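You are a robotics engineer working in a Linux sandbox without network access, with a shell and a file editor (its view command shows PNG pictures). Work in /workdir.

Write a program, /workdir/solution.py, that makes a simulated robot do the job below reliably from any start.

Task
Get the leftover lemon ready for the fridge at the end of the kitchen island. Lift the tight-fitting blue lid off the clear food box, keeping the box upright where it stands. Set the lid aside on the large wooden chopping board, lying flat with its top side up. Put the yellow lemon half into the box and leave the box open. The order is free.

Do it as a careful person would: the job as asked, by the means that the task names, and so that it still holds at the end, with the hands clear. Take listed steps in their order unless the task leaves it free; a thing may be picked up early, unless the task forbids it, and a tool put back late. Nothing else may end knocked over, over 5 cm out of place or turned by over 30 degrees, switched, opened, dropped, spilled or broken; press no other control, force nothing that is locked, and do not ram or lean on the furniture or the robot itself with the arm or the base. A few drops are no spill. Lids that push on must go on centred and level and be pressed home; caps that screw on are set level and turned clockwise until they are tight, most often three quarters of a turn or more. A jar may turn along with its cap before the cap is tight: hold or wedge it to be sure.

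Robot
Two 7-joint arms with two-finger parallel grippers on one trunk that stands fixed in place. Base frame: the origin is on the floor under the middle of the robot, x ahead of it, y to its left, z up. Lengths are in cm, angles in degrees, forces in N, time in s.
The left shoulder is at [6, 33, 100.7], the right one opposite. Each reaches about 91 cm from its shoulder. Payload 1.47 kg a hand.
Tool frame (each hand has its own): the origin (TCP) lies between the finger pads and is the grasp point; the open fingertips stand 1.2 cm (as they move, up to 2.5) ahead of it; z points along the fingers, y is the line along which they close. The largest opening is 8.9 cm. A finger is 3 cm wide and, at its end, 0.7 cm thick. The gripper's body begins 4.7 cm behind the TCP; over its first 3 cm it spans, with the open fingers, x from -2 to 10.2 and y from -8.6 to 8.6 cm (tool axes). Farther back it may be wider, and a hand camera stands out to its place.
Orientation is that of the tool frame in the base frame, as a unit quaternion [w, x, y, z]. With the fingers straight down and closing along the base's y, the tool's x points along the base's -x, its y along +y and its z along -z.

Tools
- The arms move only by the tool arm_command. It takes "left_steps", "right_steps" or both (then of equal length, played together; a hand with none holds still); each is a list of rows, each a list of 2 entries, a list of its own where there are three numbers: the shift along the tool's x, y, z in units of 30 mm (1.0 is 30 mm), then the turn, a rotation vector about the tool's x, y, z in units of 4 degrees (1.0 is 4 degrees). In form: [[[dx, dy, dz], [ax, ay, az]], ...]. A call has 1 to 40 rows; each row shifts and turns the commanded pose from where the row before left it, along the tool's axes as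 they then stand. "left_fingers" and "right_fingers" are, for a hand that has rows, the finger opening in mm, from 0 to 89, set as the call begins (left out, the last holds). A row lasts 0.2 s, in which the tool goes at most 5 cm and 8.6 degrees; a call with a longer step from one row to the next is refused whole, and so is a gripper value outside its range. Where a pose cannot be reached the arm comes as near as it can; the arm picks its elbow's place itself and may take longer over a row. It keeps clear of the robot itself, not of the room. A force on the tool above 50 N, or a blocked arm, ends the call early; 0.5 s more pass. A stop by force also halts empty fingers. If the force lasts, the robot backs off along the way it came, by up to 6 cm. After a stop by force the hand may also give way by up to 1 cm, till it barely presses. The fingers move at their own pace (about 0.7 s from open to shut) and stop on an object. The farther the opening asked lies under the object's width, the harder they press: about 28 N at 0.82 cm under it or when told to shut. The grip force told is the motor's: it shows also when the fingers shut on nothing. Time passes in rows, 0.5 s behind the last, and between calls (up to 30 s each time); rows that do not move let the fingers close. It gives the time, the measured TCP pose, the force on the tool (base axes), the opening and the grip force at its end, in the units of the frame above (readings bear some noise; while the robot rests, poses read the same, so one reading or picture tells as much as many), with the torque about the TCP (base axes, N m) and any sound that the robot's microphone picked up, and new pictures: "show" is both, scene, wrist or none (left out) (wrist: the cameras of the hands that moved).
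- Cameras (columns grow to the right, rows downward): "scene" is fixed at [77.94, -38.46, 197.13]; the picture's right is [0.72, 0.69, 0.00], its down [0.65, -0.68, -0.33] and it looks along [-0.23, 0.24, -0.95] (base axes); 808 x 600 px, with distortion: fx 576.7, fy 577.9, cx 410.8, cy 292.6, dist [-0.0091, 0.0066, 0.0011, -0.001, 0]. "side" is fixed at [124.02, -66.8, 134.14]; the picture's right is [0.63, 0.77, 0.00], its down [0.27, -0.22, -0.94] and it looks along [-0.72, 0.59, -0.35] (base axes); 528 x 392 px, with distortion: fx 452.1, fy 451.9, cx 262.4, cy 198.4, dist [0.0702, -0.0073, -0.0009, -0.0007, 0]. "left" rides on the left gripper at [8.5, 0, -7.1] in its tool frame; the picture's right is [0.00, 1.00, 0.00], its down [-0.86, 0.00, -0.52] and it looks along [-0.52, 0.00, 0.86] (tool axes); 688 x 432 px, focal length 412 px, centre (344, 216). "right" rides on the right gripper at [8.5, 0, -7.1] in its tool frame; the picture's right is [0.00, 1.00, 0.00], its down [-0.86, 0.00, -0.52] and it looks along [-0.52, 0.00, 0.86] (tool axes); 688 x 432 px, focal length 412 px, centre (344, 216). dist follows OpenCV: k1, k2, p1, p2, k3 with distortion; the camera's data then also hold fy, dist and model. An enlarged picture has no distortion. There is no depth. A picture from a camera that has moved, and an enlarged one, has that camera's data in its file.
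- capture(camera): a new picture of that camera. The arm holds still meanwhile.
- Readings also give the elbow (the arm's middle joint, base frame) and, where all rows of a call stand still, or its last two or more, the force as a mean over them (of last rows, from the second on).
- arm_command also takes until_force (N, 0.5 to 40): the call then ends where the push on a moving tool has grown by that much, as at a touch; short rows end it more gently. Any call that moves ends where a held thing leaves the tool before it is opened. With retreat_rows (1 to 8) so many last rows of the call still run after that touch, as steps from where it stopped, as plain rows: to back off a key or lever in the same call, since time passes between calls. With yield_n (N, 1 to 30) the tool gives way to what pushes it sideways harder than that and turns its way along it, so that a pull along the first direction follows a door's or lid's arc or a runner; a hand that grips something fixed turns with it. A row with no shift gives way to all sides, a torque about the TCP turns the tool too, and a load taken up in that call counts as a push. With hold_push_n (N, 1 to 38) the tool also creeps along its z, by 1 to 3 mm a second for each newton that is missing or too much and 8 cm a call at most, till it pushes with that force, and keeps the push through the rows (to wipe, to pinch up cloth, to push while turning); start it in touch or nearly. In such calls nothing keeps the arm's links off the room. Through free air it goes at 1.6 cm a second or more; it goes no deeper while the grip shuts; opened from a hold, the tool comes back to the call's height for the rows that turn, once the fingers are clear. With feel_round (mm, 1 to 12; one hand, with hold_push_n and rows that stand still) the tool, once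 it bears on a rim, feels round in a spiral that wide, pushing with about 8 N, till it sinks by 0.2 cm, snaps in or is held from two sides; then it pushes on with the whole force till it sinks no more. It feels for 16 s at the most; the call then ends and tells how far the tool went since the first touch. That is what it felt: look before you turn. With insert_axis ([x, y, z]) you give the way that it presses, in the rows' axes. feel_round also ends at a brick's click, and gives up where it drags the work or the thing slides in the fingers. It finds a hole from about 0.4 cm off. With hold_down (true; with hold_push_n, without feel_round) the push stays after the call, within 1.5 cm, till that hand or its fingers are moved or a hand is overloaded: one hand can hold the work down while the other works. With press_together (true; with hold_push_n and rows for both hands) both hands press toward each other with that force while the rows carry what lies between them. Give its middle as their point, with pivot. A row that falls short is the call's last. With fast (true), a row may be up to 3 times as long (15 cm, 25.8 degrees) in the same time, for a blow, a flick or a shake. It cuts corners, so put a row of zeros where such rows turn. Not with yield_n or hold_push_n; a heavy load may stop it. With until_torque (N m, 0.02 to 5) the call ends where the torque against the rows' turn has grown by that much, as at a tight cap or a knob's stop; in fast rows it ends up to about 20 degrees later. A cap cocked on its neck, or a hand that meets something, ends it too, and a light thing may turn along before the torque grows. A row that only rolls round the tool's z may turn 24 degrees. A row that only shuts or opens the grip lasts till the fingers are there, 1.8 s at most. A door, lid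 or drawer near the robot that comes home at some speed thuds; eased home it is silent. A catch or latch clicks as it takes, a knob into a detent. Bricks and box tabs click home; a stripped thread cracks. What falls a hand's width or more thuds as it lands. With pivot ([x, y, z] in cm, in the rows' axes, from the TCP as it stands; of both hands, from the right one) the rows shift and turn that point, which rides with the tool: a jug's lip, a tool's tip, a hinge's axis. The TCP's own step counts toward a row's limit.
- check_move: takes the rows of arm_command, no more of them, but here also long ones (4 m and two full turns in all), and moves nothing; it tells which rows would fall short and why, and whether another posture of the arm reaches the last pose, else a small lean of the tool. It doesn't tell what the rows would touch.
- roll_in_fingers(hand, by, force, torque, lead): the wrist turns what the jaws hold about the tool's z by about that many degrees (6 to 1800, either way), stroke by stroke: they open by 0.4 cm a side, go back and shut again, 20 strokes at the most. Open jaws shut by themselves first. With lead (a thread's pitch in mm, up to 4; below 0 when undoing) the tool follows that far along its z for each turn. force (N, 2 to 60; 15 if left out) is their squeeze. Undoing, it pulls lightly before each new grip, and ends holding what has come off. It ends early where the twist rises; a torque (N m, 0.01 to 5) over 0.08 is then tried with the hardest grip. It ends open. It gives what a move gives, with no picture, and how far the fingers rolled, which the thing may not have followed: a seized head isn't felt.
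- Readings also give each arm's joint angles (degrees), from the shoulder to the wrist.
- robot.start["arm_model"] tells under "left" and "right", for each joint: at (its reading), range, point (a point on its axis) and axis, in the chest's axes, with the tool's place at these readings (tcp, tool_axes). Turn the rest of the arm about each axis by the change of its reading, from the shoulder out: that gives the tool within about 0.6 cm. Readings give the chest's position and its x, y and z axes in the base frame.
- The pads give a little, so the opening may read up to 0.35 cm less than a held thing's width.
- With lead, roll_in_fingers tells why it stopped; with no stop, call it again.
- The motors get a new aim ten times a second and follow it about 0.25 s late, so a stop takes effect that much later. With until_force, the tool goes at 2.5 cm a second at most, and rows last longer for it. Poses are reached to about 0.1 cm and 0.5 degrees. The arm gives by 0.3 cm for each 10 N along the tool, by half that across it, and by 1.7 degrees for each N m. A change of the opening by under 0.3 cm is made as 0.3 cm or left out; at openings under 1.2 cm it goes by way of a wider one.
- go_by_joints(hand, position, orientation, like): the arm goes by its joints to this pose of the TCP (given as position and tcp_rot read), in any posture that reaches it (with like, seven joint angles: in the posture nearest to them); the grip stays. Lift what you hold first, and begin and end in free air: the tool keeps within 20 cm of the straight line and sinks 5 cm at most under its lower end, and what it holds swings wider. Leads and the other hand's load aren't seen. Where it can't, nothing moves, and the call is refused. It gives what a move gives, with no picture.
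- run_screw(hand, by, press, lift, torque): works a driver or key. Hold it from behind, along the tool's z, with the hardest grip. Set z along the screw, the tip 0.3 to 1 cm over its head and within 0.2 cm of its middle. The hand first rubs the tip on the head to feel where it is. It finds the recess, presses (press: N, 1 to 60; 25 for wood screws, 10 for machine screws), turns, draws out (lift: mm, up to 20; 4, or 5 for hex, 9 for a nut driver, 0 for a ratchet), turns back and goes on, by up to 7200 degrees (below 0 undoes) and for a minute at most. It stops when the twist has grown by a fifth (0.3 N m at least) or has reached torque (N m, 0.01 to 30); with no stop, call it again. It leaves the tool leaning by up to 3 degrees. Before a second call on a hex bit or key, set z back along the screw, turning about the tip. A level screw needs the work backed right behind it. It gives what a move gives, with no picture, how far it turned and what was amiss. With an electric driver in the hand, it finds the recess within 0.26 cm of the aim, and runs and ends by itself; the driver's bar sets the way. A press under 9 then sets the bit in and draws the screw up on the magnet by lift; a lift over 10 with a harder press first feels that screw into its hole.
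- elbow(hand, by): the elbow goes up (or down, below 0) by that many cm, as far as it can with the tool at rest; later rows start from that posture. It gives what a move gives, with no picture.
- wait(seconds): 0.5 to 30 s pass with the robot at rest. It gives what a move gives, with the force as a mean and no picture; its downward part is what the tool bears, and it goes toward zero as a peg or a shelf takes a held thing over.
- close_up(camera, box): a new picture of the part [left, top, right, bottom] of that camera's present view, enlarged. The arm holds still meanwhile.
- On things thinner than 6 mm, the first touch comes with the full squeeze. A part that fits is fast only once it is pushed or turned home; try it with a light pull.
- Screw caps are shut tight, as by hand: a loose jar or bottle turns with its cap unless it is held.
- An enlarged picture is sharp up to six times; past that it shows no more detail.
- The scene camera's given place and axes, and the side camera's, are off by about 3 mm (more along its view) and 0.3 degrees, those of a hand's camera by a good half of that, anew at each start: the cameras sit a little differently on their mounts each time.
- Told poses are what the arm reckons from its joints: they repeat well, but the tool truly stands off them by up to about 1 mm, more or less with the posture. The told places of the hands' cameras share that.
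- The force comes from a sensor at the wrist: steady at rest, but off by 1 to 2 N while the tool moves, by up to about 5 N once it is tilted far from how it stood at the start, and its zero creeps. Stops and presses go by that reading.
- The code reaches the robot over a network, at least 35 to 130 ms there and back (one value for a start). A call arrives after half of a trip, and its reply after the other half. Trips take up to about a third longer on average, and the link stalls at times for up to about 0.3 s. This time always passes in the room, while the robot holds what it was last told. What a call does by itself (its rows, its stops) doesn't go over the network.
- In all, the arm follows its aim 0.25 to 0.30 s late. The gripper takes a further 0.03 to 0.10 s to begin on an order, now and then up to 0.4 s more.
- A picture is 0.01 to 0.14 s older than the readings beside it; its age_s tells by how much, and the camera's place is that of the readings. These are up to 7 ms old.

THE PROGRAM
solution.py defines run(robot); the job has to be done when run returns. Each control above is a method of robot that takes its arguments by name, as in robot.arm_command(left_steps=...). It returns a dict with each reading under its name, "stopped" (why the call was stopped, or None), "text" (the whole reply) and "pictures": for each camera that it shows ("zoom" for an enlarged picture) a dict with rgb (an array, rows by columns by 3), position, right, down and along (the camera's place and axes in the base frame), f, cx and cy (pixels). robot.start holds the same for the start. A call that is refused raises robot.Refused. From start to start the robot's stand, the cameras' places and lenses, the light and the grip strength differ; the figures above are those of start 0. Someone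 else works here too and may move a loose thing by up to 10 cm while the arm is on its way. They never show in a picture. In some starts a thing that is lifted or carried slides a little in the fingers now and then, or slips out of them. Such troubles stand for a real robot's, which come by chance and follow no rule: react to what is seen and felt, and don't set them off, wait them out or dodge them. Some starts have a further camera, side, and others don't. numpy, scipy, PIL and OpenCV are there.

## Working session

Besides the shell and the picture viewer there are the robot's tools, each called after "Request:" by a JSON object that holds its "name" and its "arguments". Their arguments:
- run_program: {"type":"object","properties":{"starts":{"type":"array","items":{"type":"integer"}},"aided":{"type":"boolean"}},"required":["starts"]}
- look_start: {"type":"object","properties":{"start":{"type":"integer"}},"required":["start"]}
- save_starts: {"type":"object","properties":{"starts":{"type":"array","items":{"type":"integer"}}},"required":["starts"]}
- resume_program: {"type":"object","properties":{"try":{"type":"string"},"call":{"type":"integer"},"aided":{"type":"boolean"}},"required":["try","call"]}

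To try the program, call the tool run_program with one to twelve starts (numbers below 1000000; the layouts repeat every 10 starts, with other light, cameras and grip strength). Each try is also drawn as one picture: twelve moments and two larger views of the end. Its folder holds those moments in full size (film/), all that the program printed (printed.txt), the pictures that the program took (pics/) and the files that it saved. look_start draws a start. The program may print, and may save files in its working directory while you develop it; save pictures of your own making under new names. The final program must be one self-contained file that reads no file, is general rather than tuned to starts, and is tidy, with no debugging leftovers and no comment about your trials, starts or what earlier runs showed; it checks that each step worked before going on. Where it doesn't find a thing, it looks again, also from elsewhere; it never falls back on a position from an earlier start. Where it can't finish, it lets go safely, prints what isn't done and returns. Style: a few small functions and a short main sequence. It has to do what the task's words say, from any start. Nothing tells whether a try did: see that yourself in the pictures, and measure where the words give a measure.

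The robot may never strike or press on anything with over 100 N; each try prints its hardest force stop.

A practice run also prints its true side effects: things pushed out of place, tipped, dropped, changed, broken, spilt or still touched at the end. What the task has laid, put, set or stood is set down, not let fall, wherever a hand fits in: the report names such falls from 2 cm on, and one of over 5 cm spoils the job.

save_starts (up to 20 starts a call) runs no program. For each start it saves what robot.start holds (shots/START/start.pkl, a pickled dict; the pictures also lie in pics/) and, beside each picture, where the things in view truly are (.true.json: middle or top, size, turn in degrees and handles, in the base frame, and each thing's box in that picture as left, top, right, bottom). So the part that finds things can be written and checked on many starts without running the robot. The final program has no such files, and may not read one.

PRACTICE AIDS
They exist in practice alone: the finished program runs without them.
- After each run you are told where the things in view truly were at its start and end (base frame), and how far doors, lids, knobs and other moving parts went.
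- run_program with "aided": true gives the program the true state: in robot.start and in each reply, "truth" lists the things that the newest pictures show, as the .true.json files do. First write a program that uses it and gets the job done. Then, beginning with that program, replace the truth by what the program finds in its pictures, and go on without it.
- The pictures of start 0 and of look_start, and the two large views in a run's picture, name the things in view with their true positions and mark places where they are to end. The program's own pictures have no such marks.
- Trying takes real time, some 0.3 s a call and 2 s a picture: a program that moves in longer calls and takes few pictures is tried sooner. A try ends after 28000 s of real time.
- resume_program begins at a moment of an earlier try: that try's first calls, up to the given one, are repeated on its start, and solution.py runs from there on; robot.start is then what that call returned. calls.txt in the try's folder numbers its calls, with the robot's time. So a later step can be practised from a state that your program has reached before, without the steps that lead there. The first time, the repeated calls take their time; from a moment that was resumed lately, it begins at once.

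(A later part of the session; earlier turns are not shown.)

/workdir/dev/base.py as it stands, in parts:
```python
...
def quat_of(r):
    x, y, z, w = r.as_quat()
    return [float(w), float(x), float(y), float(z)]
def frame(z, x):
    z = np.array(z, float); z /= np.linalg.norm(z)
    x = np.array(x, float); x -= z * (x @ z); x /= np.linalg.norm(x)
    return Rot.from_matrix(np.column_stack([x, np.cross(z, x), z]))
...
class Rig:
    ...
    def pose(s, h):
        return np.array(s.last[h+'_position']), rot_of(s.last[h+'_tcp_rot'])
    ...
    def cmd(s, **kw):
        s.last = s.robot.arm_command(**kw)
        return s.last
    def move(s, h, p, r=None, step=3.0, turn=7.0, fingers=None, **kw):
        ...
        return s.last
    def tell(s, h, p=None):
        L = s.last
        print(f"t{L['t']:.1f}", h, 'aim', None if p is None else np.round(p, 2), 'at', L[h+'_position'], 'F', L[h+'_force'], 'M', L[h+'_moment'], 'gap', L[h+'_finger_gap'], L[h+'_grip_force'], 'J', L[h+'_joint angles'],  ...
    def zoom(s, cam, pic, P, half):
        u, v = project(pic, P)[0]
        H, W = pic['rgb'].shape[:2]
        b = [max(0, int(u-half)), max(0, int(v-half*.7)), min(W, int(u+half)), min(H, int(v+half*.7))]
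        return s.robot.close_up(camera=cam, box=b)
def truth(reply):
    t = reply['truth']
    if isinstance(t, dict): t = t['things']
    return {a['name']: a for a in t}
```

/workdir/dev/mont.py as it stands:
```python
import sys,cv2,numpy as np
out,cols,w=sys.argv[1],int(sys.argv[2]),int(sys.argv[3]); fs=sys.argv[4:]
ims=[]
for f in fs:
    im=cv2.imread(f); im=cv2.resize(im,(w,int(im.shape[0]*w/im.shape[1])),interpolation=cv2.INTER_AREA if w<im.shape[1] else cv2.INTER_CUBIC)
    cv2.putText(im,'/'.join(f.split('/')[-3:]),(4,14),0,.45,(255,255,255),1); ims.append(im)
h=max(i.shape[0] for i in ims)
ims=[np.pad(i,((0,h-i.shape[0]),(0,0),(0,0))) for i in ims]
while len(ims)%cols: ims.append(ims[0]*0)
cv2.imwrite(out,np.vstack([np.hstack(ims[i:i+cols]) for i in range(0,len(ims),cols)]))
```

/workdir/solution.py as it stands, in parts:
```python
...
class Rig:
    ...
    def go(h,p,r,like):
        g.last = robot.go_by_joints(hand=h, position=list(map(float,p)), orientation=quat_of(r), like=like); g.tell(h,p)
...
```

View /tmp/a.png

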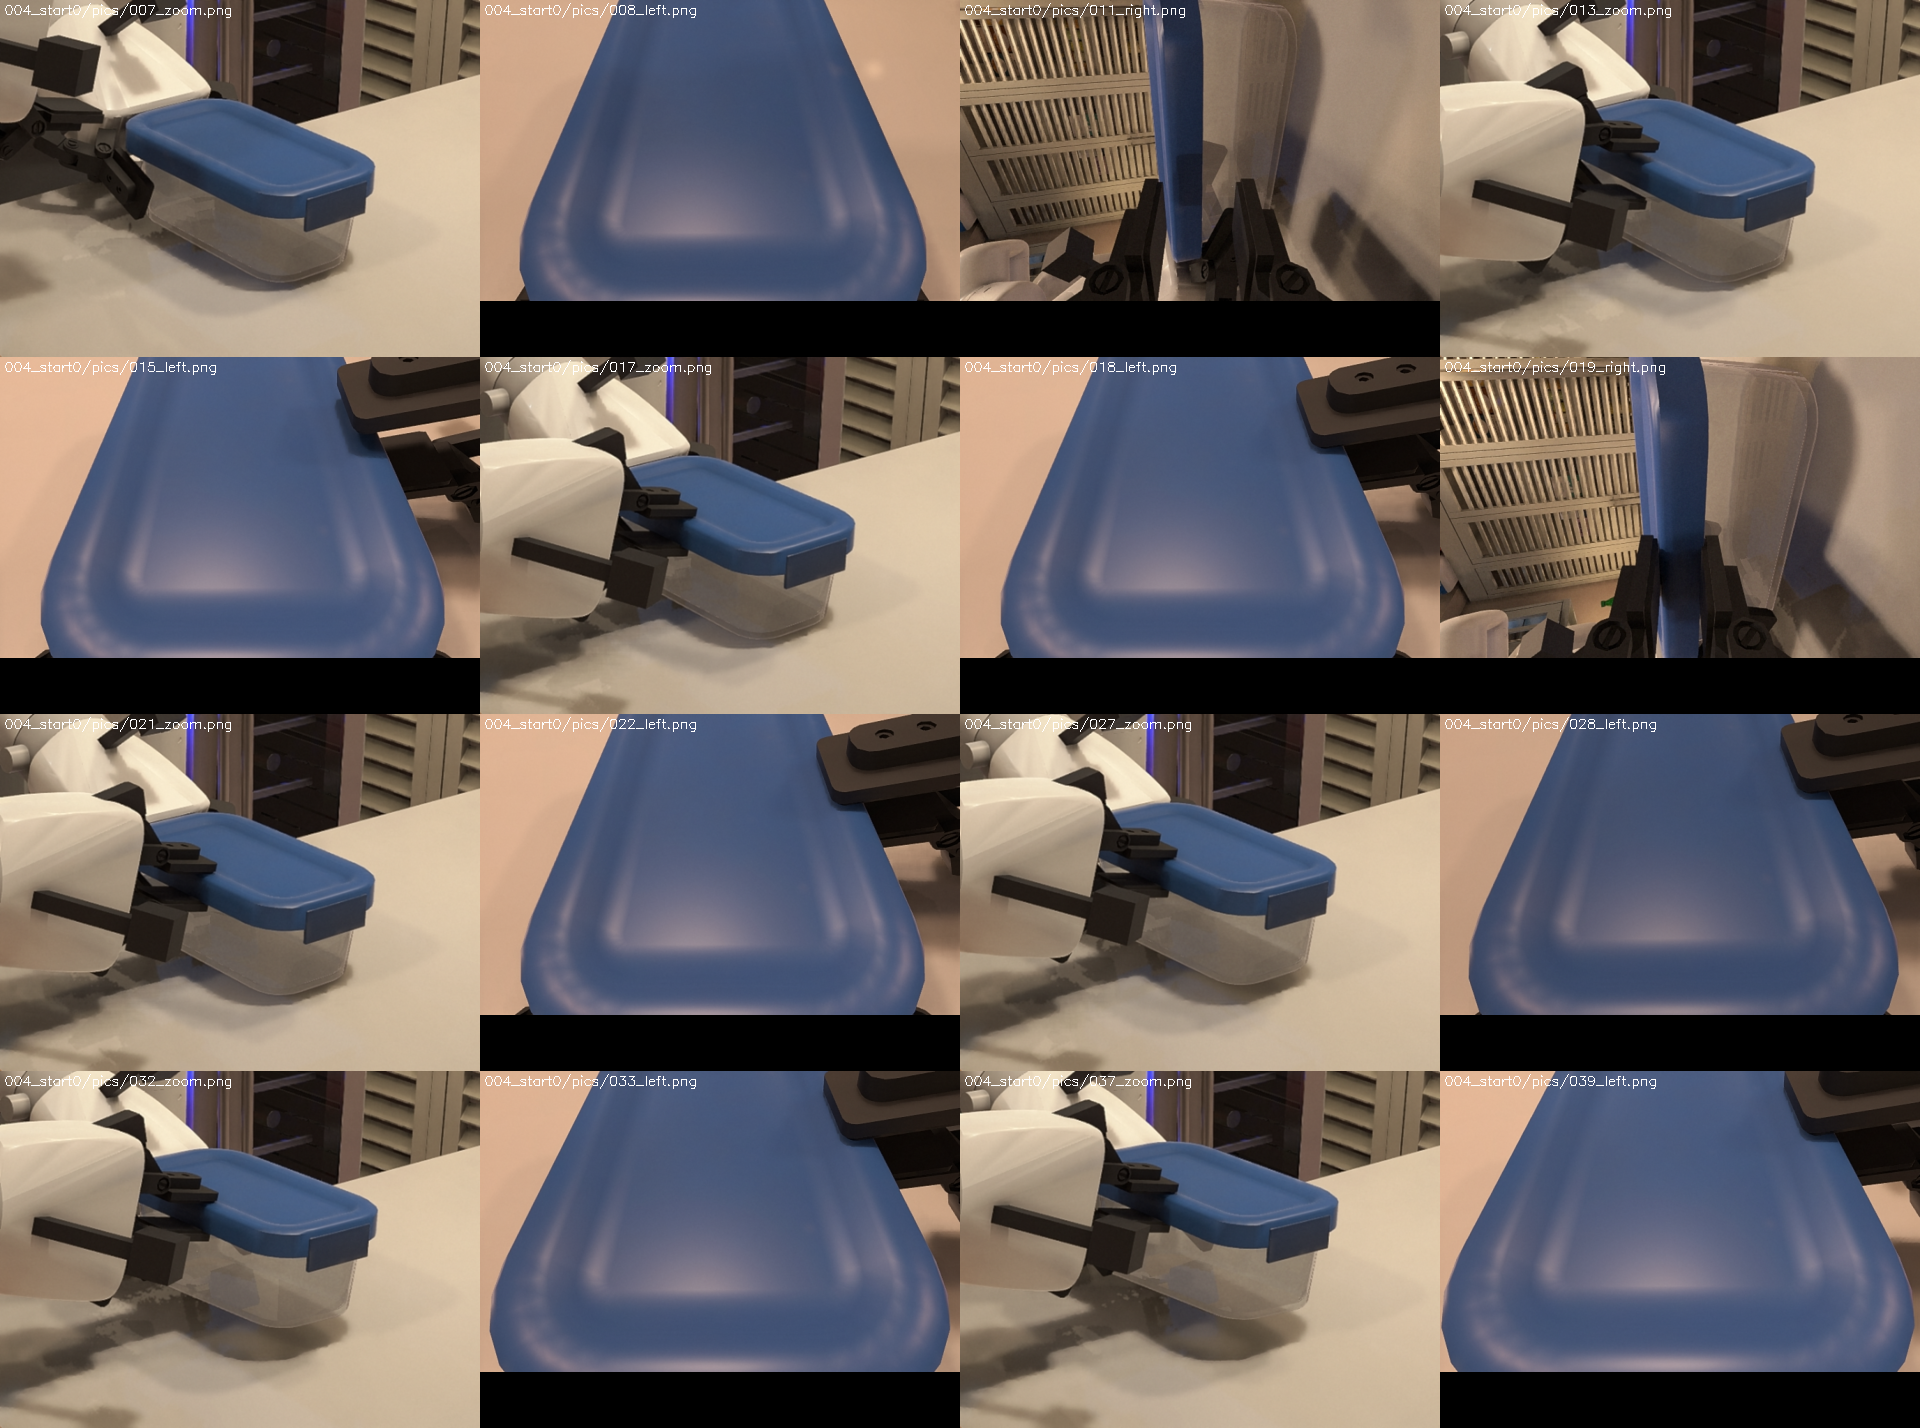

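```bash
cd /workdir; cat > dev/e4.py <<'EOF'
def run(robot):
    g = Rig(robot); T = truth(robot.start)
    c = np.array(T['lid']['centre']); c[2] = T['food box']['foot_top_z'][0]; yaw = np.radians(T['lid']['yaw']+180)
    u = np.array([np.cos(yaw), np.sin(yaw), 0]); v = np.array([-u[1], u[0], 0]); Z = np.array([0,0,1.])
    still=[[[0,0,0],[0,0,0]]]
    def look():
        r=g.zoom('side', robot.start['pictures']['side'], c+4*Z, 60)
        print([(t['name'],t['centre'],t['yaw'],t['tilt'],t['foot_top_z']) for t in r['truth'][:2]])
    a=np.radians(22); rl=frame(u*np.cos(a)-Z*np.sin(a),Z); pl=c-5.5*u+2.5*Z
    b=np.radians(13); d=v*np.cos(b)-Z*np.sin(b); rr=frame(d,u)
    pr=c-4.0*v+5.85*Z-u*2.5-2.5*d
    go('left',pl-8*u+12*Z,rl,[40,3,5,141,-121,52,148])
    go('right',pr-6*v+10*Z,rr,[14,20,1,110,83,67,-36])
    g.move('left',pl-6*u,rl)
    g.move('left',pl,rl,until_force=5)
    g.cmd(left_steps=still*4,left_fingers=0); g.tell('left')
    g.move('right',pr-4*v,rr,fingers=27)
    g.move('right',pr,rr,until_force=4)
    g.cmd(right_steps=still*4,right_fingers=0); g.tell('right'); g.tell('left')
    g.cmd(left_steps=[[(rl.inv().apply(-Z)*.08).tolist(),[0,0,0]]]*2); g.tell('right'); g.tell('left')
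    look()
    for i in range(14):
        k=1 if i<5 else 0
        g.cmd(right_steps=[[(rr.inv().apply(Z)*.1).tolist(),[0,0,0]]],left_steps=[[(rl.inv().apply(-Z)*.05*k).tolist(),[0,0,0]]]); g.tell('right'); g.tell('left'); print([l for l in g.last['text'].split('\n') if 'sound' in l or 'hear' in l], g.last.get('heard'))
        look()
        if i%3==1: robot.capture(camera='right')
EOF
cat dev/base.py dev/e4.py | sed "s/ 'J', L\[h+'_joint angles'\],//" > solution.py
```

```text
(no output)
```

Request:
{"name": "run_program", "arguments": {"starts": [0], "aided": true}}

```text
start 0: the program crashed; ended at 0 s after 0 calls; force stops 0; side effects: none; picture: runs/005_start0/film.png
truly, at the start (base frame, cm): food box middle [56.8, -0.9, 94.3], turned 177.0 degrees; lid middle [56.8, -0.9, 97.2], turned 177.0 degrees; wooden board middle [55.9, -36.9, 92.3], turned 177.0 degrees; lemon half middle [73.2, 26.3, 92.7], turned 87.0 degrees
truly, at the end (base frame, cm): food box middle [56.8, -0.9, 94.3], turned 177.0 degrees; lid middle [56.8, -0.9, 97.2], turned 177.0 degrees; wooden board middle [55.9, -36.9, 92.3], turned 177.0 degrees; lemon half middle [73.2, 26.3, 92.7], turned 87.0 degrees
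Traceback (most recent call last):
  File "solution.py", line 73, in run
    go('left',pl-8*u+12*Z,rl,[40,3,5,141,-121,52,148])
    ^^
NameError: name 'go' is not defined. Did you mean: 'g'?
```

```bash
cd /workdir; python3 - <<'EOF'
s=open('dev/base.py').read()
s=s.replace("    def tell(s","""    def go(s,h,p,r,like):
        s.last = s.robot.go_by_joints(hand=h, position=list(map(float,p)), orientation=quat_of(r), like=like); s.tell(h,p); print(s.last[h+'_joint angles'])
    def tell(s""").replace(" 'J', L[h+'_joint angles'],","")
open('dev/base.py','w').write(s)
EOF
sed -i 's/^    go(/    g.go(/' dev/e4.py; cat dev/base.py dev/e4.py > solution.py
```

```text
(no output)
```

Request:
{"name": "run_program", "arguments": {"starts": [0], "aided": true}}

```text
start 0: the program ran to its end; ended at 34 s after 43 calls; force stops 0; side effects: food box was pushed out of place; food box is still touched; food box/cap is still touched; food box/cap doesn't lie flat; picture: runs/006_start0/film.png
truly, at the start (base frame, cm): food box middle [56.8, -0.9, 94.3], turned 177.0 degrees; lid middle [56.8, -0.9, 97.2], turned 177.0 degrees; wooden board middle [55.9, -36.9, 92.3], turned 177.0 degrees; lemon half middle [73.2, 26.3, 92.7], turned 87.0 degrees
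truly, at the end (base frame, cm): food box middle [56.9, -1.6, 96.0], turned 177.0 degrees; lid middle [56.8, -1.1, 99.3], turned 176.0 degrees; wooden board middle [55.9, -36.9, 92.3], turned 177.0 degrees; lemon half middle [73.2, 26.3, 92.7], turned 87.0 degrees; orange half middle [90.7, 15.3, 93.1], turned 87.0 degrees
8 28.2 None
[] None
[('food box', [56.9, -1.4, 94.8], 177.0, 6, [91.0, 98.6]), ('lid', [56.7, -1.0, 98.2], 177.0, 3, [97.0, 99.3])]
t28.1 right aim None at [53.97, -7.37, 99.06] F [4.5, -2.0, -19.1] M [-0.24, -0.48, -0.03] gap 1.81 27.9 None
t28.1 left aim None at [51.41, -1.08, 93.84] F [-3.8, 0.6, 18.4] M [-0.82, -0.19, -0.23] gap 7.84 28.6 None
[] None
[('food box', [56.9, -1.4, 95.0], 177.0, 7, [91.1, 98.9]), ('lid', [56.7, -1.0, 98.3], 177.0, 3, [97.2, 99.5])]
t29.0 right aim None at [53.95, -7.33, 99.3] F [4.9, -1.9, -20.2] M [-0.31, -0.5, -0.05] gap 1.81 27.6 None
t29.0 left aim None at [51.42, -1.13, 93.94] F [-4.3, 0.4, 20.0] M [-0.86, -0.21, -0.23] gap 7.84 28.1 None
[] None
[('food box', [56.9, -1.4, 95.2], 177.0, 7, [91.2, 99.1]), ('lid', [56.7, -1.0, 98.5], 177.0, 4, [97.3, 99.7])]
t29.9 right aim None at [53.98, -7.4, 99.46] F [4.9, -1.4, -22.3] M [-0.34, -0.58, -0.05] gap 1.81 28.0 None
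t29.9 left aim None at [51.43, -1.2, 94.1] F [-4.1, -0.2, 21.5] M [-0.92, -0.22, -0.22] gap 7.84 27.1 None
[] None
[('food box', [56.9, -1.5, 95.3], 177.0, 8, [91.3, 99.3]), ('lid', [56.7, -1.1, 98.6], 177.0, 4, [97.4, 99.9])]
t30.7 right aim None at [53.98, -7.37, 99.63] F [5.0, -2.0, -24.3] M [-0.35, -0.66, -0.04] gap 1.81 27.8 None
t30.7 left aim None at [51.46, -1.2, 94.22] F [-4.2, 0.3, 23.1] M [-1.02, -0.22, -0.21] gap 7.84 27.7 None
[] None
[('food box', [56.9, -1.5, 95.5], 177.0, 8, [91.5, 99.5]), ('lid', [56.8, -1.1, 98.8], 177.0, 4, [97.5, 100.0])]
t31.7 right aim None at [53.93, -7.39, 99.81] F [5.5, -1.7, -26.0] M [-0.33, -0.73, -0.05] gap 1.81 27.7 None
t31.7 left aim None at [51.46, -1.26, 94.32] F [-4.6, 0.0, 24.5] M [-1.06, -0.22, -0.22] gap 7.84 27.4 None
[] None
[('food box', [56.9, -1.6, 95.6], 177.0, 8, [91.6, 99.7]), ('lid', [56.7, -1.1, 99.0], 176.0, 5, [97.6, 100.3])]
t32.5 right aim None at [53.93, -7.38, 100.05] F [4.6, -1.6, -27.7] M [-0.4, -0.79, -0.03] gap 1.81 27.7 None
t32.5 left aim None at [51.48, -1.3, 94.46] F [-4.0, 0.3, 26.7] M [-1.14, -0.12, -0.27] gap 7.88 28.4 None
[] None
[('food box', [56.9, -1.6, 95.8], 177.0, 9, [91.7, 100.0]), ('lid', [56.7, -1.1, 99.2], 176.0, 6, [97.7, 100.6])]
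t33.4 right aim None at [53.96, -7.34, 100.29] F [4.5, -1.3, -28.7] M [-0.41, -0.8, -0.01] gap 1.81 27.7 None
t33.4 left aim None at [51.53, -1.33, 94.58] F [-3.5, -0.2, 27.9] M [-1.12, -0.07, -0.28] gap 7.92 27.8 None
[] None
[('food box', [56.9, -1.6, 96.0], 177.0, 10, [91.8, 100.2]), ('lid', [56.8, -1.1, 99.3], 176.0, 6, [97.8, 100.9])]
```

```bash
cd /workdir; sed -n 10,42p runs/006_start0/printed.txt | sed 's/aim None//'; ls runs/006_start0/pics/*right.png;  python3 dev/mont.py /tmp/a.png 3 640 $(ls runs/006_start0/pics/*right.png | grep -v /000_) $(ls runs/006_start0/pics/*zoom.png | tail -1)
```

```text
t20.0 right  at [54.06, -7.2, 97.66] F [0.6, -1.5, 2.4] M [0.2, -0.08, 0.08] gap 1.83 27.8 None
t20.0 left  at [51.29, -0.63, 93.66] F [0.1, 0.3, 0.3] M [-0.01, -0.08, -0.01] gap 7.84 27.5 None
t21.0 right  at [54.06, -7.2, 97.66] F [0.7, -1.7, 2.8] M [0.25, -0.12, 0.07] gap 1.83 28.0 None
t21.0 left  at [51.29, -0.64, 93.66] F [-1.9, 1.8, 7.6] M [-0.04, 0.2, -0.14] gap 7.84 28.6 None
[('food box', [56.8, -0.9, 94.3], 177.0, 0, [91.2, 97.3]), ('lid', [56.8, -0.9, 97.2], 177.0, 0, [96.3, 98.0])]
t21.8 right  at [54.06, -7.24, 97.7] F [2.3, -1.9, -3.6] M [0.17, -0.21, 0.07] gap 1.83 28.1 None
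t21.8 left  at [51.31, -0.68, 93.66] F [-2.9, 2.8, 9.9] M [0.02, 0.07, -0.1] gap 7.84 28.4 None
[] None
[('food box', [56.8, -1.0, 94.3], 177.0, 0, [91.2, 97.4]), ('lid', [56.8, -0.9, 97.2], 177.0, 0, [96.3, 98.1])]
t22.7 right  at [54.09, -7.37, 97.84] F [2.9, -2.4, -9.5] M [-0.08, -0.35, -0.01] gap 1.83 28.1 None
t22.7 left  at [51.38, -0.84, 93.72] F [-2.1, 1.6, 11.1] M [-0.4, -0.04, -0.15] gap 7.84 28.4 None
[] None
[('food box', [56.8, -1.1, 94.4], 177.0, 1, [91.2, 97.6]), ('lid', [56.8, -1.1, 97.3], 177.0, 1, [96.3, 98.3])]
t23.6 right  at [54.06, -7.31, 98.2] F [3.0, -2.4, -8.8] M [0.01, -0.22, -0.08] gap 1.83 27.7 None
t23.6 left  at [51.39, -0.82, 93.7] F [-2.8, 1.6, 13.3] M [-0.22, -0.17, -0.08] gap 7.84 28.1 None
['heard: pop'] pop
[('food box', [56.9, -1.1, 94.4], 177.0, 1, [91.2, 97.6]), ('lid', [56.8, -1.0, 97.6], 177.0, 2, [96.5, 98.6])]
t24.4 right  at [54.05, -7.35, 98.29] F [3.5, -2.6, -12.0] M [-0.07, -0.28, -0.04] gap 1.83 27.9 None
t24.4 left  at [51.39, -0.88, 93.72] F [-3.7, 1.8, 14.9] M [-0.47, -0.18, -0.17] gap 7.84 27.6 None
[] None
[('food box', [56.9, -1.2, 94.5], 177.0, 2, [91.2, 97.8]), ('lid', [56.8, -1.0, 97.6], 177.0, 2, [96.6, 98.7])]
t25.3 right  at [54.08, -7.39, 98.37] F [3.7, -2.7, -14.8] M [-0.13, -0.39, -0.06] gap 1.83 27.8 None
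t25.3 left  at [51.45, -0.95, 93.75] F [-4.3, 2.1, 17.3] M [-0.58, -0.17, -0.12] gap 7.84 28.3 None
[] None
[('food box', [56.9, -1.2, 94.5], 177.0, 3, [91.1, 97.9]), ('lid', [56.8, -1.1, 97.7], 177.0, 2, [96.7, 98.8])]
t26.2 right  at [54.03, -7.31, 98.68] F [3.7, -2.0, -15.8] M [-0.07, -0.48, -0.1] gap 1.83 27.9 None
t26.2 left  at [51.45, -0.96, 93.72] F [-3.5, 1.1, 16.6] M [-0.63, -0.1, -0.02] gap 7.8 27.7 None
[] None
[('food box', [56.9, -1.3, 94.7], 177.0, 5, [91.0, 98.5]), ('lid', [56.8, -1.0, 98.0], 177.0, 2, [96.9, 99.1])]
t27.2 right  at [53.99, -7.36, 98.86] F [4.2, -2.2, -18.2] M [-0.16, -0.44, 0.01] gap 1.83 28.1 None
t27.2 left  at [51.42, -1.05, 93.74] F [-3.6, 0.7, 17.4] M [-0.82, -0.15, -0.22] gap 7.8 28.2 None
[] None
[('food box', [56.9, -1.4, 94.8], 177.0, 6, [91.0, 98.6]), ('lid', [56.7, -1.0, 98.2], 177.0, 3, [97.0, 99.3])]
runs/006_start0/pics/000_right.png
runs/006_start0/pics/018_right.png
runs/006_start0/pics/026_right.png
runs/006_start0/pics/033_right.png
runs/006_start0/pics/041_right.png
runs/006_start0/pics/048_right.png
```

View /tmp/a.png

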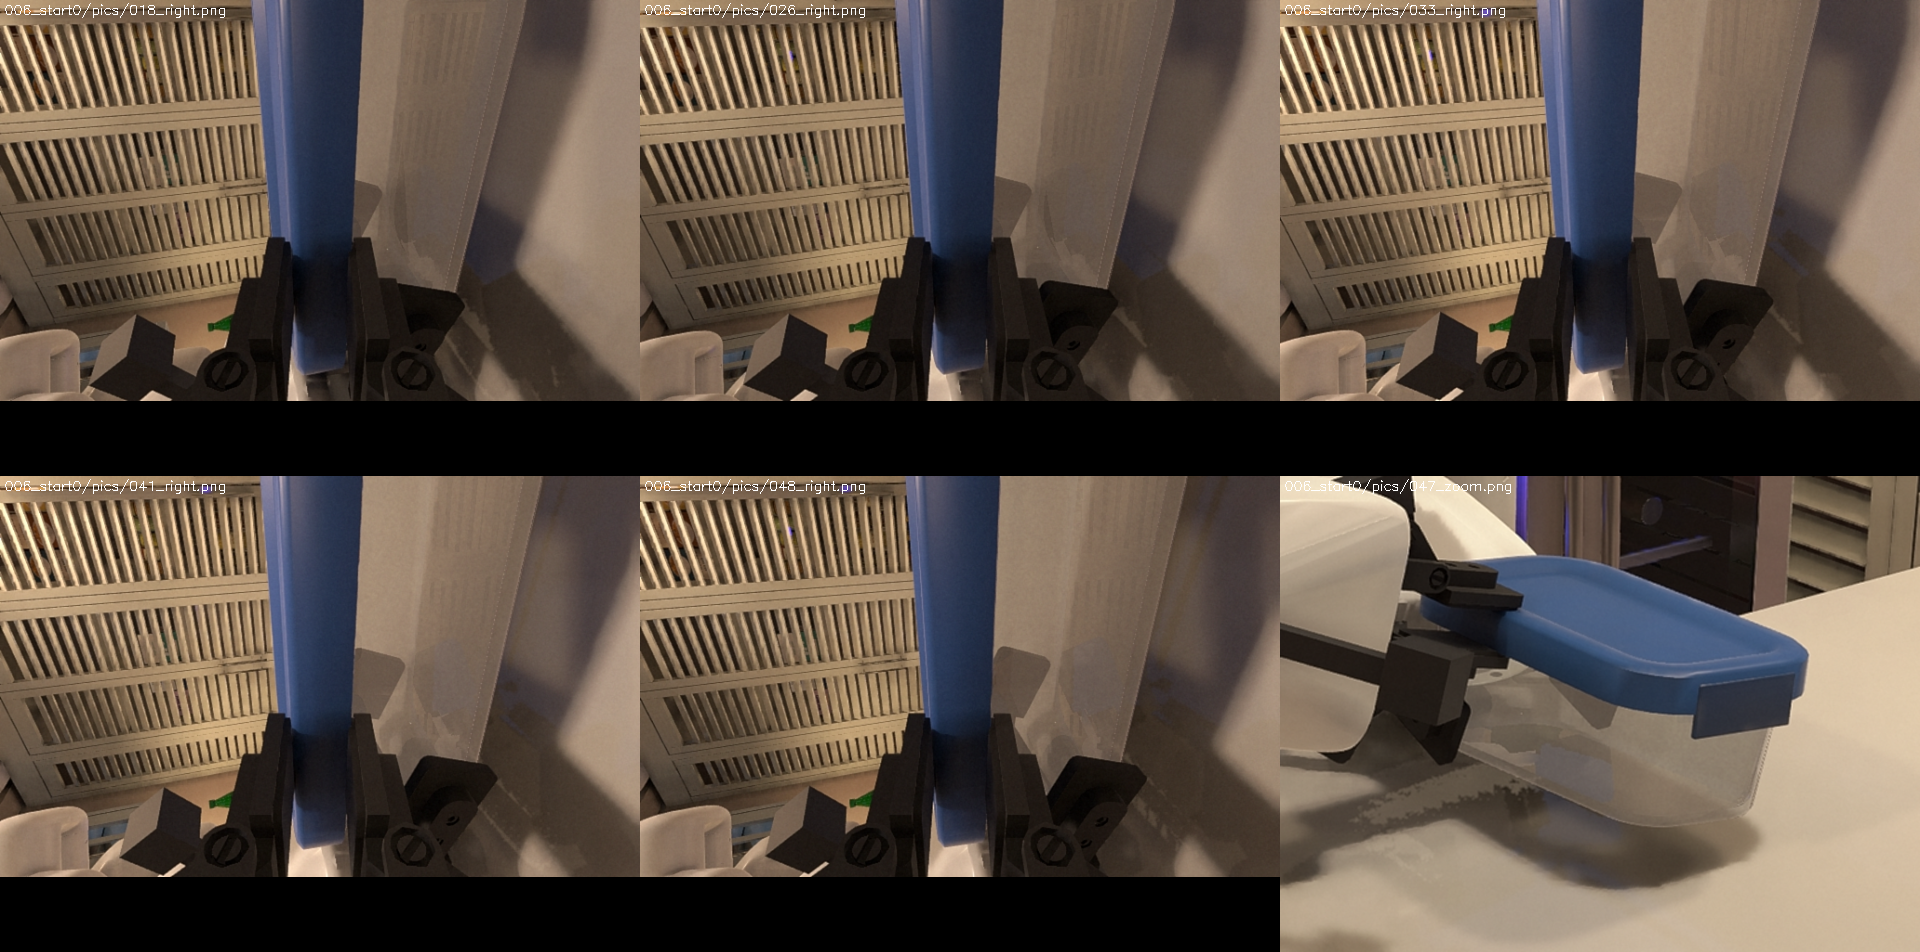

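```bash
cd /workdir; sed -i 's/pr=c-4.0\*v/pr=c-4.4*v/; s/range(14)/range(9)/; s/i<5/i<2/' dev/e4.py; cat >> dev/e4.py <<'EOF'
    p,_=g.pose('right'); g.move('right',p+1.5*Z,rr,step=.5); look()
    g.move('right',p+1.5*Z+3*u-10*v,rr,step=1); look(); robot.capture(camera='right')
    robot.wait(seconds=10); look()
    robot.capture(camera='left')
EOF
cat dev/base.py dev/e4.py > solution.py
```

```text
(no output)
```

Request:
{"name": "run_program", "arguments": {"starts": [0], "aided": true}}

```text
start 0: the program ran to its end; ended at 44 s after 39 calls; force stops 0; side effects: food box is still touched; food box/cap is still touched; picture: runs/007_start0/film.png
truly, at the start (base frame, cm): food box middle [56.8, -0.9, 94.3], turned 177.0 degrees; lid middle [56.8, -0.9, 97.2], turned 177.0 degrees; wooden board middle [55.9, -36.9, 92.3], turned 177.0 degrees; lemon half middle [73.2, 26.3, 92.7], turned 87.0 degrees
truly, at the end (base frame, cm): food box middle [56.9, -1.0, 94.3], turned 177.0 degrees; lid middle [59.3, -11.0, 101.2], turned 177.0 degrees; wooden board middle [55.9, -36.9, 92.3], turned 177.0 degrees; lemon half middle [73.2, 26.3, 92.7], turned 87.0 degrees; orange half middle [90.7, 15.3, 93.1], turned 87.0 degrees
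ap 1.76 27.6 None
t24.8 left aim None at [51.5, -0.71, 93.75] F [-0.9, 1.4, 10.8] M [0.19, 0.01, -0.02] gap 7.84 27.7 None
[] None
[('food box', [56.9, -1.0, 94.3], 177.0, 0, [91.2, 97.4]), ('lid', [56.8, -1.0, 98.3], 177.0, 0, [97.4, 99.2])]
t25.6 right aim None at [53.9, -7.61, 99.12] F [0.5, -1.7, -0.4] M [0.12, -0.09, 0.02] gap 1.76 28.5 None
t25.6 left aim None at [51.5, -0.71, 93.75] F [-0.9, 1.2, 10.8] M [0.21, 0.02, 0.01] gap 7.84 27.7 None
[] None
[('food box', [56.9, -1.0, 94.3], 177.0, 0, [91.2, 97.4]), ('lid', [56.8, -0.9, 98.6], 177.0, 0, [97.7, 99.5])]
t26.5 right aim None at [53.95, -7.54, 99.45] F [0.5, -1.7, -0.5] M [0.14, -0.08, 0.05] gap 1.76 27.9 None
t26.5 left aim None at [51.5, -0.71, 93.75] F [-0.4, 1.1, 10.7] M [0.18, 0.04, 0.01] gap 7.84 28.0 None
[] None
[('food box', [56.9, -1.0, 94.3], 177.0, 0, [91.2, 97.4]), ('lid', [56.8, -0.9, 98.9], 177.0, 0, [98.1, 99.8])]
t27.4 right aim None at [53.91, -7.54, 99.74] F [0.6, -1.6, -0.6] M [0.15, -0.08, 0.06] gap 1.76 28.2 None
t27.4 left aim None at [51.51, -0.71, 93.75] F [-0.4, 1.0, 10.8] M [0.2, 0.04, 0.02] gap 7.84 28.0 None
[] None
[('food box', [56.9, -1.0, 94.3], 177.0, 0, [91.2, 97.4]), ('lid', [56.8, -0.9, 99.2], 177.0, 0, [98.4, 100.1])]
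t28.2 right aim None at [53.96, -7.63, 100.08] F [0.4, -1.7, -0.4] M [0.13, -0.09, 0.04] gap 1.76 27.9 None
t28.2 left aim None at [51.51, -0.71, 93.75] F [-0.4, 1.1, 11.2] M [0.2, 0.08, 0.01] gap 7.84 27.8 None
[] None
[('food box', [56.9, -1.0, 94.3], 177.0, 0, [91.2, 97.4]), ('lid', [56.9, -0.9, 99.6], 177.0, 0, [98.7, 100.4])]
t29.1 right aim None at [53.94, -7.6, 100.33] F [0.4, -1.9, -0.3] M [0.13, -0.09, 0.04] gap 1.76 28.3 None
t29.1 left aim None at [51.51, -0.72, 93.75] F [-0.3, 0.9, 10.8] M [0.22, 0.06, 0.0] gap 7.84 27.9 None
[] None
[('food box', [56.9, -1.0, 94.3], 177.0, 0, [91.2, 97.4]), ('lid', [56.8, -0.9, 99.8], 177.0, 0, [99.0, 100.7])]
t30.4 right aim [ 53.94  -7.6  101.83] at [53.87, -7.6, 101.89] F [0.4, -1.5, -0.2] M [0.09, -0.09, 0.02] gap 1.76 27.5 None
[('food box', [56.9, -1.0, 94.3], 177.0, 0, [91.2, 97.4]), ('lid', [56.7, -0.9, 101.4], 177.0, 0, [100.5, 102.2])]
t33.2 right aim [ 56.41 -17.74 101.83] at [56.48, -17.68, 101.74] F [0.5, -1.8, -0.4] M [0.12, -0.08, 0.05] gap 1.76 28.2 None
[('food box', [56.9, -1.0, 94.3], 177.0, 0, [91.2, 97.4]), ('lid', [59.3, -11.0, 101.2], 177.0, 0, [100.3, 102.1])]
[('food box', [56.9, -1.0, 94.3], 177.0, 0, [91.2, 97.3]), ('lid', [59.3, -11.0, 101.2], 177.0, 0, [100.3, 102.1])]
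```

```bash
cd /workdir; R=$(ls -d runs/* | tail -1); sed -n 10,34p $R/printed.txt | sed 's/aim None//';  python3 dev/mont.py /tmp/a.png 3 640 $(ls $R/pics/*right.png | tail -2) $(ls $R/pics/*left.png | tail -1) $(ls $R/pics/*zoom.png | tail -3)
```

```text
t20.3 right  at [53.9, -7.59, 97.68] F [0.5, -2.1, 1.2] M [0.06, -0.15, 0.02] gap 1.76 27.9 None
t20.3 left  at [51.37, -0.64, 93.75] F [0.1, 0.3, 0.5] M [0.06, 0.17, -0.01] gap 7.84 27.5 None
t21.3 right  at [53.89, -7.59, 97.69] F [0.9, -2.1, 1.1] M [0.1, -0.13, 0.02] gap 1.76 28.0 None
t21.3 left  at [51.38, -0.64, 93.75] F [-2.6, 2.8, 8.3] M [0.18, 0.15, -0.03] gap 7.84 28.6 None
[('food box', [56.8, -0.9, 94.3], 177.0, 0, [91.2, 97.3]), ('lid', [56.8, -0.9, 97.2], 177.0, 0, [96.3, 98.0])]
t22.1 right  at [53.91, -7.63, 97.72] F [2.1, -2.3, -4.1] M [0.03, -0.26, 0.03] gap 1.76 27.9 None
t22.1 left  at [51.4, -0.68, 93.76] F [-2.5, 2.5, 9.6] M [0.08, 0.1, -0.06] gap 7.84 27.7 None
[] None
[('food box', [56.8, -1.0, 94.3], 177.0, 0, [91.2, 97.4]), ('lid', [56.8, -0.9, 97.2], 177.0, 0, [96.3, 98.1])]
t23.0 right  at [53.97, -7.64, 98.46] F [0.7, -3.4, 0.5] M [0.11, -0.1, 0.0] gap 1.76 27.5 None
t23.0 left  at [51.5, -0.7, 93.75] F [-0.6, 1.0, 10.8] M [0.2, 0.04, 0.08] gap 7.84 27.8 None
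['heard: pop'] pop
[('food box', [56.9, -0.9, 94.3], 177.0, 0, [91.2, 97.4]), ('lid', [56.8, -1.0, 98.0], 177.0, 0, [97.1, 98.9])]
t23.9 right  at [53.94, -7.64, 98.43] F [1.6, -2.3, -1.4] M [0.11, -0.09, 0.03] gap 1.76 27.5 None
t23.9 left  at [51.5, -0.7, 93.75] F [-1.5, 1.3, 10.7] M [0.23, 0.0, 0.04] gap 7.84 27.2 None
[] None
[('food box', [56.9, -1.0, 94.3], 177.0, 0, [91.2, 97.4]), ('lid', [56.8, -1.0, 97.9], 177.0, 0, [97.1, 98.8])]
t24.8 right  at [53.92, -7.63, 98.8] F [0.7, -2.2, -0.6] M [0.11, -0.08, 0.03] gap 1.76 27.6 None
t24.8 left  at [51.5, -0.71, 93.75] F [-0.9, 1.4, 10.8] M [0.19, 0.01, -0.02] gap 7.84 27.7 None
[] None
[('food box', [56.9, -1.0, 94.3], 177.0, 0, [91.2, 97.4]), ('lid', [56.8, -1.0, 98.3], 177.0, 0, [97.4, 99.2])]
t25.6 right  at [53.9, -7.61, 99.12] F [0.5, -1.7, -0.4] M [0.12, -0.09, 0.02] gap 1.76 28.5 None
t25.6 left  at [51.5, -0.71, 93.75] F [-0.9, 1.2, 10.8] M [0.21, 0.02, 0.01] gap 7.84 27.7 None
[] None
[('food box', [56.9, -1.0, 94.3], 177.0, 0, [91.2, 97.4]), ('lid', [56.8, -0.9, 98.6], 177.0, 0, [97.7, 99.5])]
```

View /tmp/a.png

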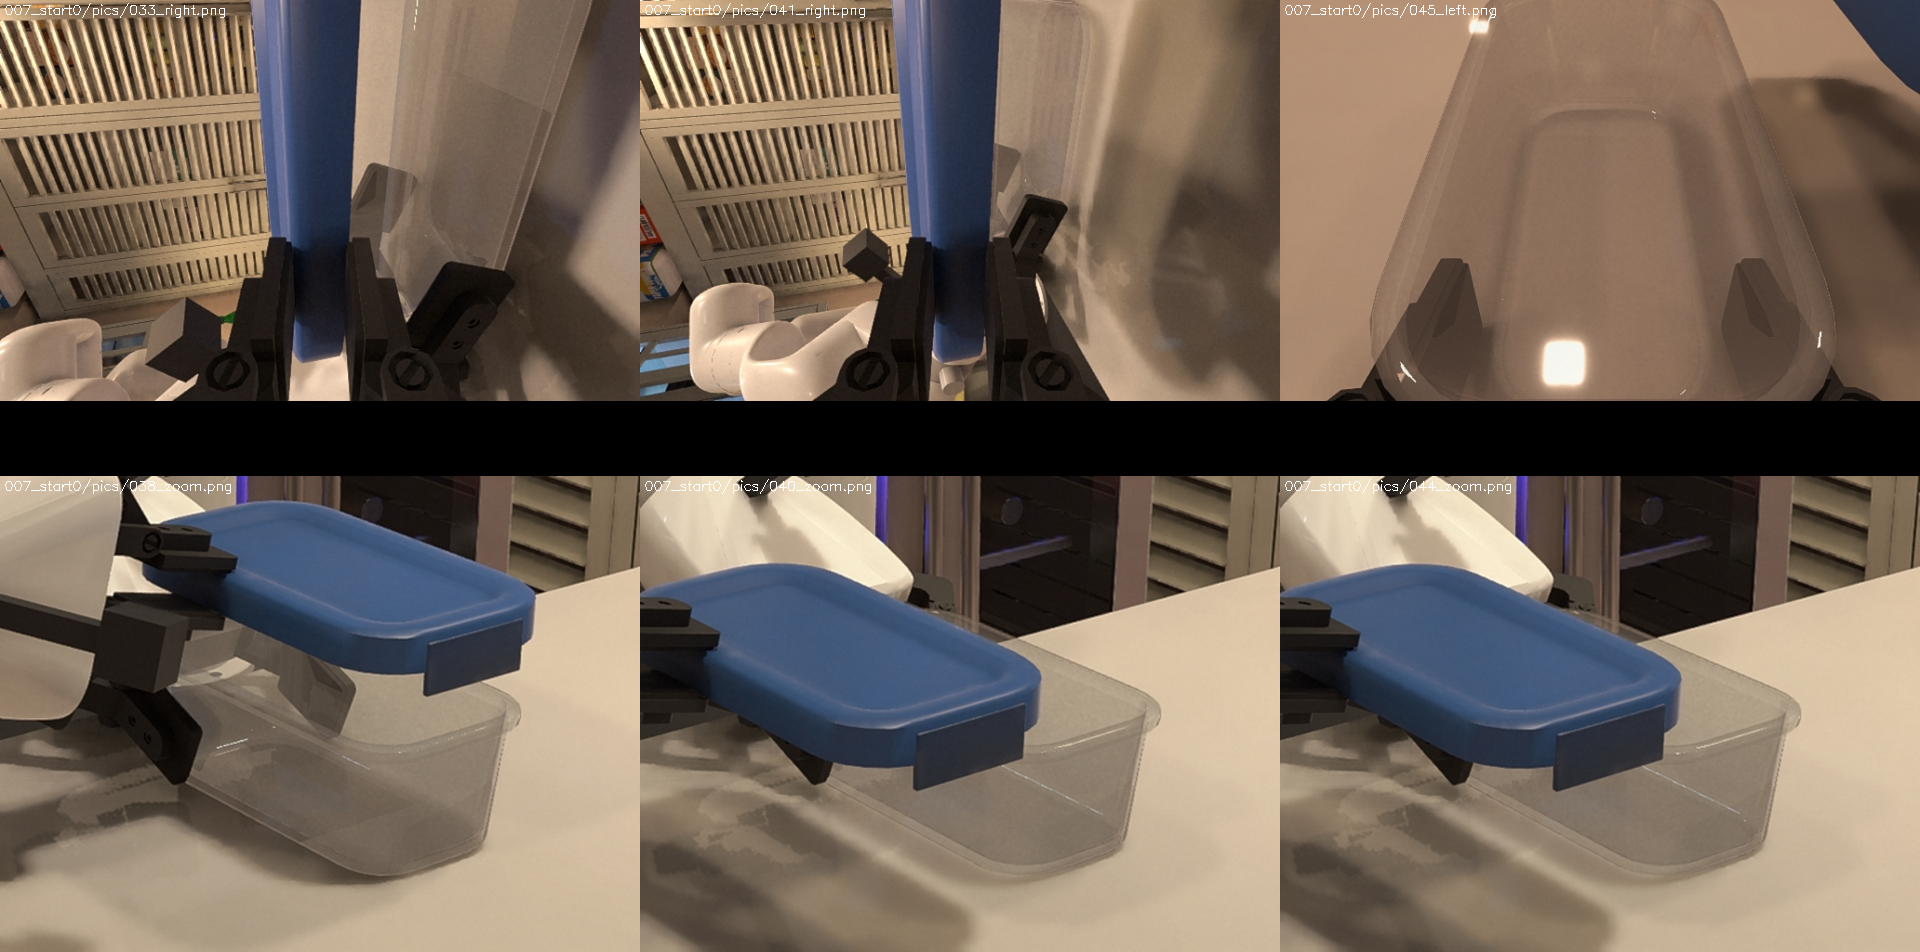

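```bash
cd /workdir; cat > dev/spy.py <<'EOF'

class Spy:
    """Development only: logs every call."""
    def __init__(s, robot):
        s.r = robot; s.start = robot.start; s.Refused = robot.Refused; s.n = 0; s.seen = {}
        s.f = open('log.txt', 'w'); s.note('start', {}, robot.start)
    def note(s, name, kw, L):
        hs = [h for h in ('left', 'right') if h+'_steps' in kw or kw.get('hand') == h]
        t = f"#{s.n} t{L.get('t', -1):.1f} {name.replace('arm_command','cmd')} " + ' '.join(f'{k}={v}' for k, v in kw.items() if not k.endswith('_steps') and k not in ('position','orientation','like','hand','box'))
        if name == 'check_move': t += L['text']; hs = []
        for h in hs: t += f" | {h[0].upper()} {L[h+'_position']} F{L[h+'_force']} g{L[h+'_finger_gap']}/{L[h+'_grip_force']}"
        if name == 'go_by_joints': t += f" J{[round(a) for a in L[hs[0]+'_joint angles']]}"
        if L.get('stopped'): t += ' STOP ' + str(L['stopped'])[:110]
        if L.get('heard'): t += ' HEARD ' + str(L['heard'])
        for a in L.get('truth') or []:
            k = (a['centre'], a['yaw'], a['tilt'])
            if s.seen.get(a['name']) != k: s.seen[a['name']] = k; t += f"\n        {a['name']} {k}"
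        s.f.write(t+'\n'); s.f.flush()
    def __getattr__(s, name):
        def call(**kw):
            s.n += 1
            try: L = getattr(s.r, name)(**kw)
            except s.Refused as e:
                s.f.write(f'#{s.n} {name} REFUSED {e}\n'); s.f.flush(); raise
            s.note(name, kw, L); return L
        return call
_run = run
def run(robot):
    import builtins
    spy = Spy(robot); p = builtins.print
    def both(*a, **k):
        p(*a, **k); p('>>', *a, file=spy.f, flush=True)
    _run.__globals__['print'] = both
    _run.__globals__['dbg'] = lambda *a: p('..', *a, file=spy.f, flush=True)
    _run(spy)
EOF
cat > dev/e5.py <<'EOF'
def run(robot):
    g = Rig(robot); T = truth(robot.start); g.tell=lambda *a:None
    still=[[[0,0,0],[0,0,0]]]; Z = np.array([0,0,1.])
    def now(): return truth(robot.capture(camera='scene'))
    def look(P): return truth(g.zoom('side', robot.start['pictures']['side'], np.array(P), 60))
    def geo(T):
        c = np.array(T['lid']['centre']); c[2] = T['food box']['foot_top_z'][0]; yaw = np.radians(T['lid']['yaw']+180)
        u = np.array([np.cos(yaw), np.sin(yaw), 0]); v = np.array([-u[1], u[0], 0])
        a=np.radians(22); rl=frame(u*np.cos(a)-Z*np.sin(a),Z); pl=c-5.5*u+2.5*Z
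        b=np.radians(15); d=v*np.cos(b)-Z*np.sin(b); rr=frame(d,u)
        pr=c-4.37*v+5.9*Z-u*2.5-2.5*d
        return c,u,v,rl,pl,rr,pr
    c,u,v,rl,pl,rr,pr=geo(T)
    g.go('left',pl-8*u+12*Z,rl,[40,3,5,141,-121,52,148])
    g.go('right',pr-6*v+10*Z,rr,[14,20,1,110,83,67,-36])
    g.move('left',pl-6*u,rl)
    c,u,v,rl,pl,rr,pr=geo(look(c))
    g.move('left',pl-6*u,rl)
    g.move('left',pl,rl,until_force=5)
    g.cmd(left_steps=still*4,left_fingers=0)
    g.cmd(left_steps=[[(rl.inv().apply(-Z)*.08).tolist(),[0,0,0]]]*2)
    g.move('right',pr-4*v,rr,fingers=27)
    g.move('right',pr,rr,until_force=4)
    g.cmd(right_steps=still*4,right_fingers=0)
    for i in range(14):
        g.cmd(right_steps=[[(rr.inv().apply(Z)*.04).tolist(),[0,0,0]]],left_steps=[[(rl.inv().apply(-Z)*.03).tolist(),[0,0,0]]])
        if g.last.get('heard'): break
    g.move('right',pr+2.5*Z,rr,step=.5,until_force=8); look(c+4*Z)
    B=truth(robot.capture(camera='scene'))['wooden board']; bc=np.array(B['centre']); bc[2]=B['foot_top_z'][1]
    def at(b,h):
        b=np.radians(b); d=v*np.cos(b)-Z*np.sin(b); r=frame(d,u); n=-v*np.sin(b)-Z*np.cos(b)
        return bc-2.5*u-4.9*v+h*Z-2.2*d-.88*n, r
    g.move('right',*at(15,5.4),step=2)
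    g.move('right',*at(28,2.3),step=.5,until_force=5); look(bc)
    g.move('right',*at(33,1.5),step=.3,until_force=12); look(bc)
    g.move('right',*at(38,.95),step=.3,until_force=12); look(bc)
    g.move('right',*at(40,1.3),fingers=24); look(bc)
    p,r=g.pose('right'); g.move('right',p-2*v+.3*Z,r,step=.4); look(bc)
    g.move('right',p-6*v+12*Z,r)
    g.move('left',pl,rl)
    g.cmd(left_steps=still*2,left_fingers=89)
    g.move('left',pl-7*u,rl,step=1.5); g.move('left',pl-8*u+15*Z,rl)
    rd=frame(-Z,-v); L=np.array(now().get('lemon half',T['lemon half'])['centre']); L[2]=c[2]
    g.go('left',L+14*Z,rd,[0,30,0,80,0,70,90])
    g.move('left',L+6*Z,rd)
    L=np.array(truth(robot.capture(camera='left'))['lemon half']['centre']); L[2]=c[2]
    g.move('left',L+6*Z,rd,fingers=75)
    g.move('left',L+2.4*Z,rd,until_force=5)
    g.cmd(left_steps=still*4,left_fingers=0,show='wrist')
    g.move('left',L+10*Z,rd,step=2,show='wrist')
    g.move('left',c+10*Z,rd,step=2,show='wrist')
    g.move('left',c+2*Z,rd,until_force=3,show='wrist'); look(c+3*Z)
    g.cmd(left_steps=still*2,left_fingers=68)
    g.move('left',c+18*Z,rd,step=2,show='wrist')
EOF
cat dev/base.py dev/e5.py dev/spy.py > solution.py
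```

```text
(no output)
```

Request:
{"name": "run_program", "arguments": {"starts": [0], "aided": true}}

```text
start 0: the program crashed; ended at 55 s after 38 calls; force stops 0; side effects: none; picture: runs/008_start0/film.png
truly, at the start (base frame, cm): food box middle [56.8, -0.9, 94.3], turned 177.0 degrees; lid middle [56.8, -0.9, 97.2], turned 177.0 degrees; wooden board middle [55.9, -36.9, 92.3], turned 177.0 degrees; lemon half middle [73.2, 26.3, 92.7], turned 87.0 degrees
truly, at the end (base frame, cm): food box middle [56.8, -0.9, 94.3], turned 177.0 degrees; lid middle [56.8, -0.8, 97.3], turned 177.0 degrees; wooden board middle [55.9, -36.9, 92.3], turned 177.0 degrees; lemon half middle [73.2, 26.3, 92.7], turned 87.0 degrees
[51.4, -15.9, 5.6, 139.2, -87.9, 47.8, 115.8]
[10.2, 3.4, -14.9, 118.8, 77.1, 83.7, -31.4]
Traceback (most recent call last):
  File "solution.py", line 152, in run
    _run(spy)
    ~~~~^^^^^
  File "solution.py", line 107, in run
    g.go('left',L+14*Z,rd,[0,30,0,80,0,70,90])
    ~~~~^^^^^^^^^^^^^^^^^^^^^^^^^^^^^^^^^^^^^^
  File "solution.py", line 51, in go
    s.last = s.robot.go_by_joints(hand=h, position=list(map(float,p)), orientation=quat_of(r), like=like); s.tell(h,p); print(s.last[h+'_joint angles'])
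             ~~~~~~~~~~~~~~~~~~~~^^^^^^^^^^^^^^^^^^^^^^^^^^^^^^^^^^^^^^^^^^^^^^^^^^^^^^^^^^^^^^^^^^^^^^^^
  File "solution.py", line 139, in call
    try: L = getattr(s.r, name)(**kw)
             ~~~~~~~~~~~~~~~~~~^^^^^^
Refused: it found no way there; nothing moved
```

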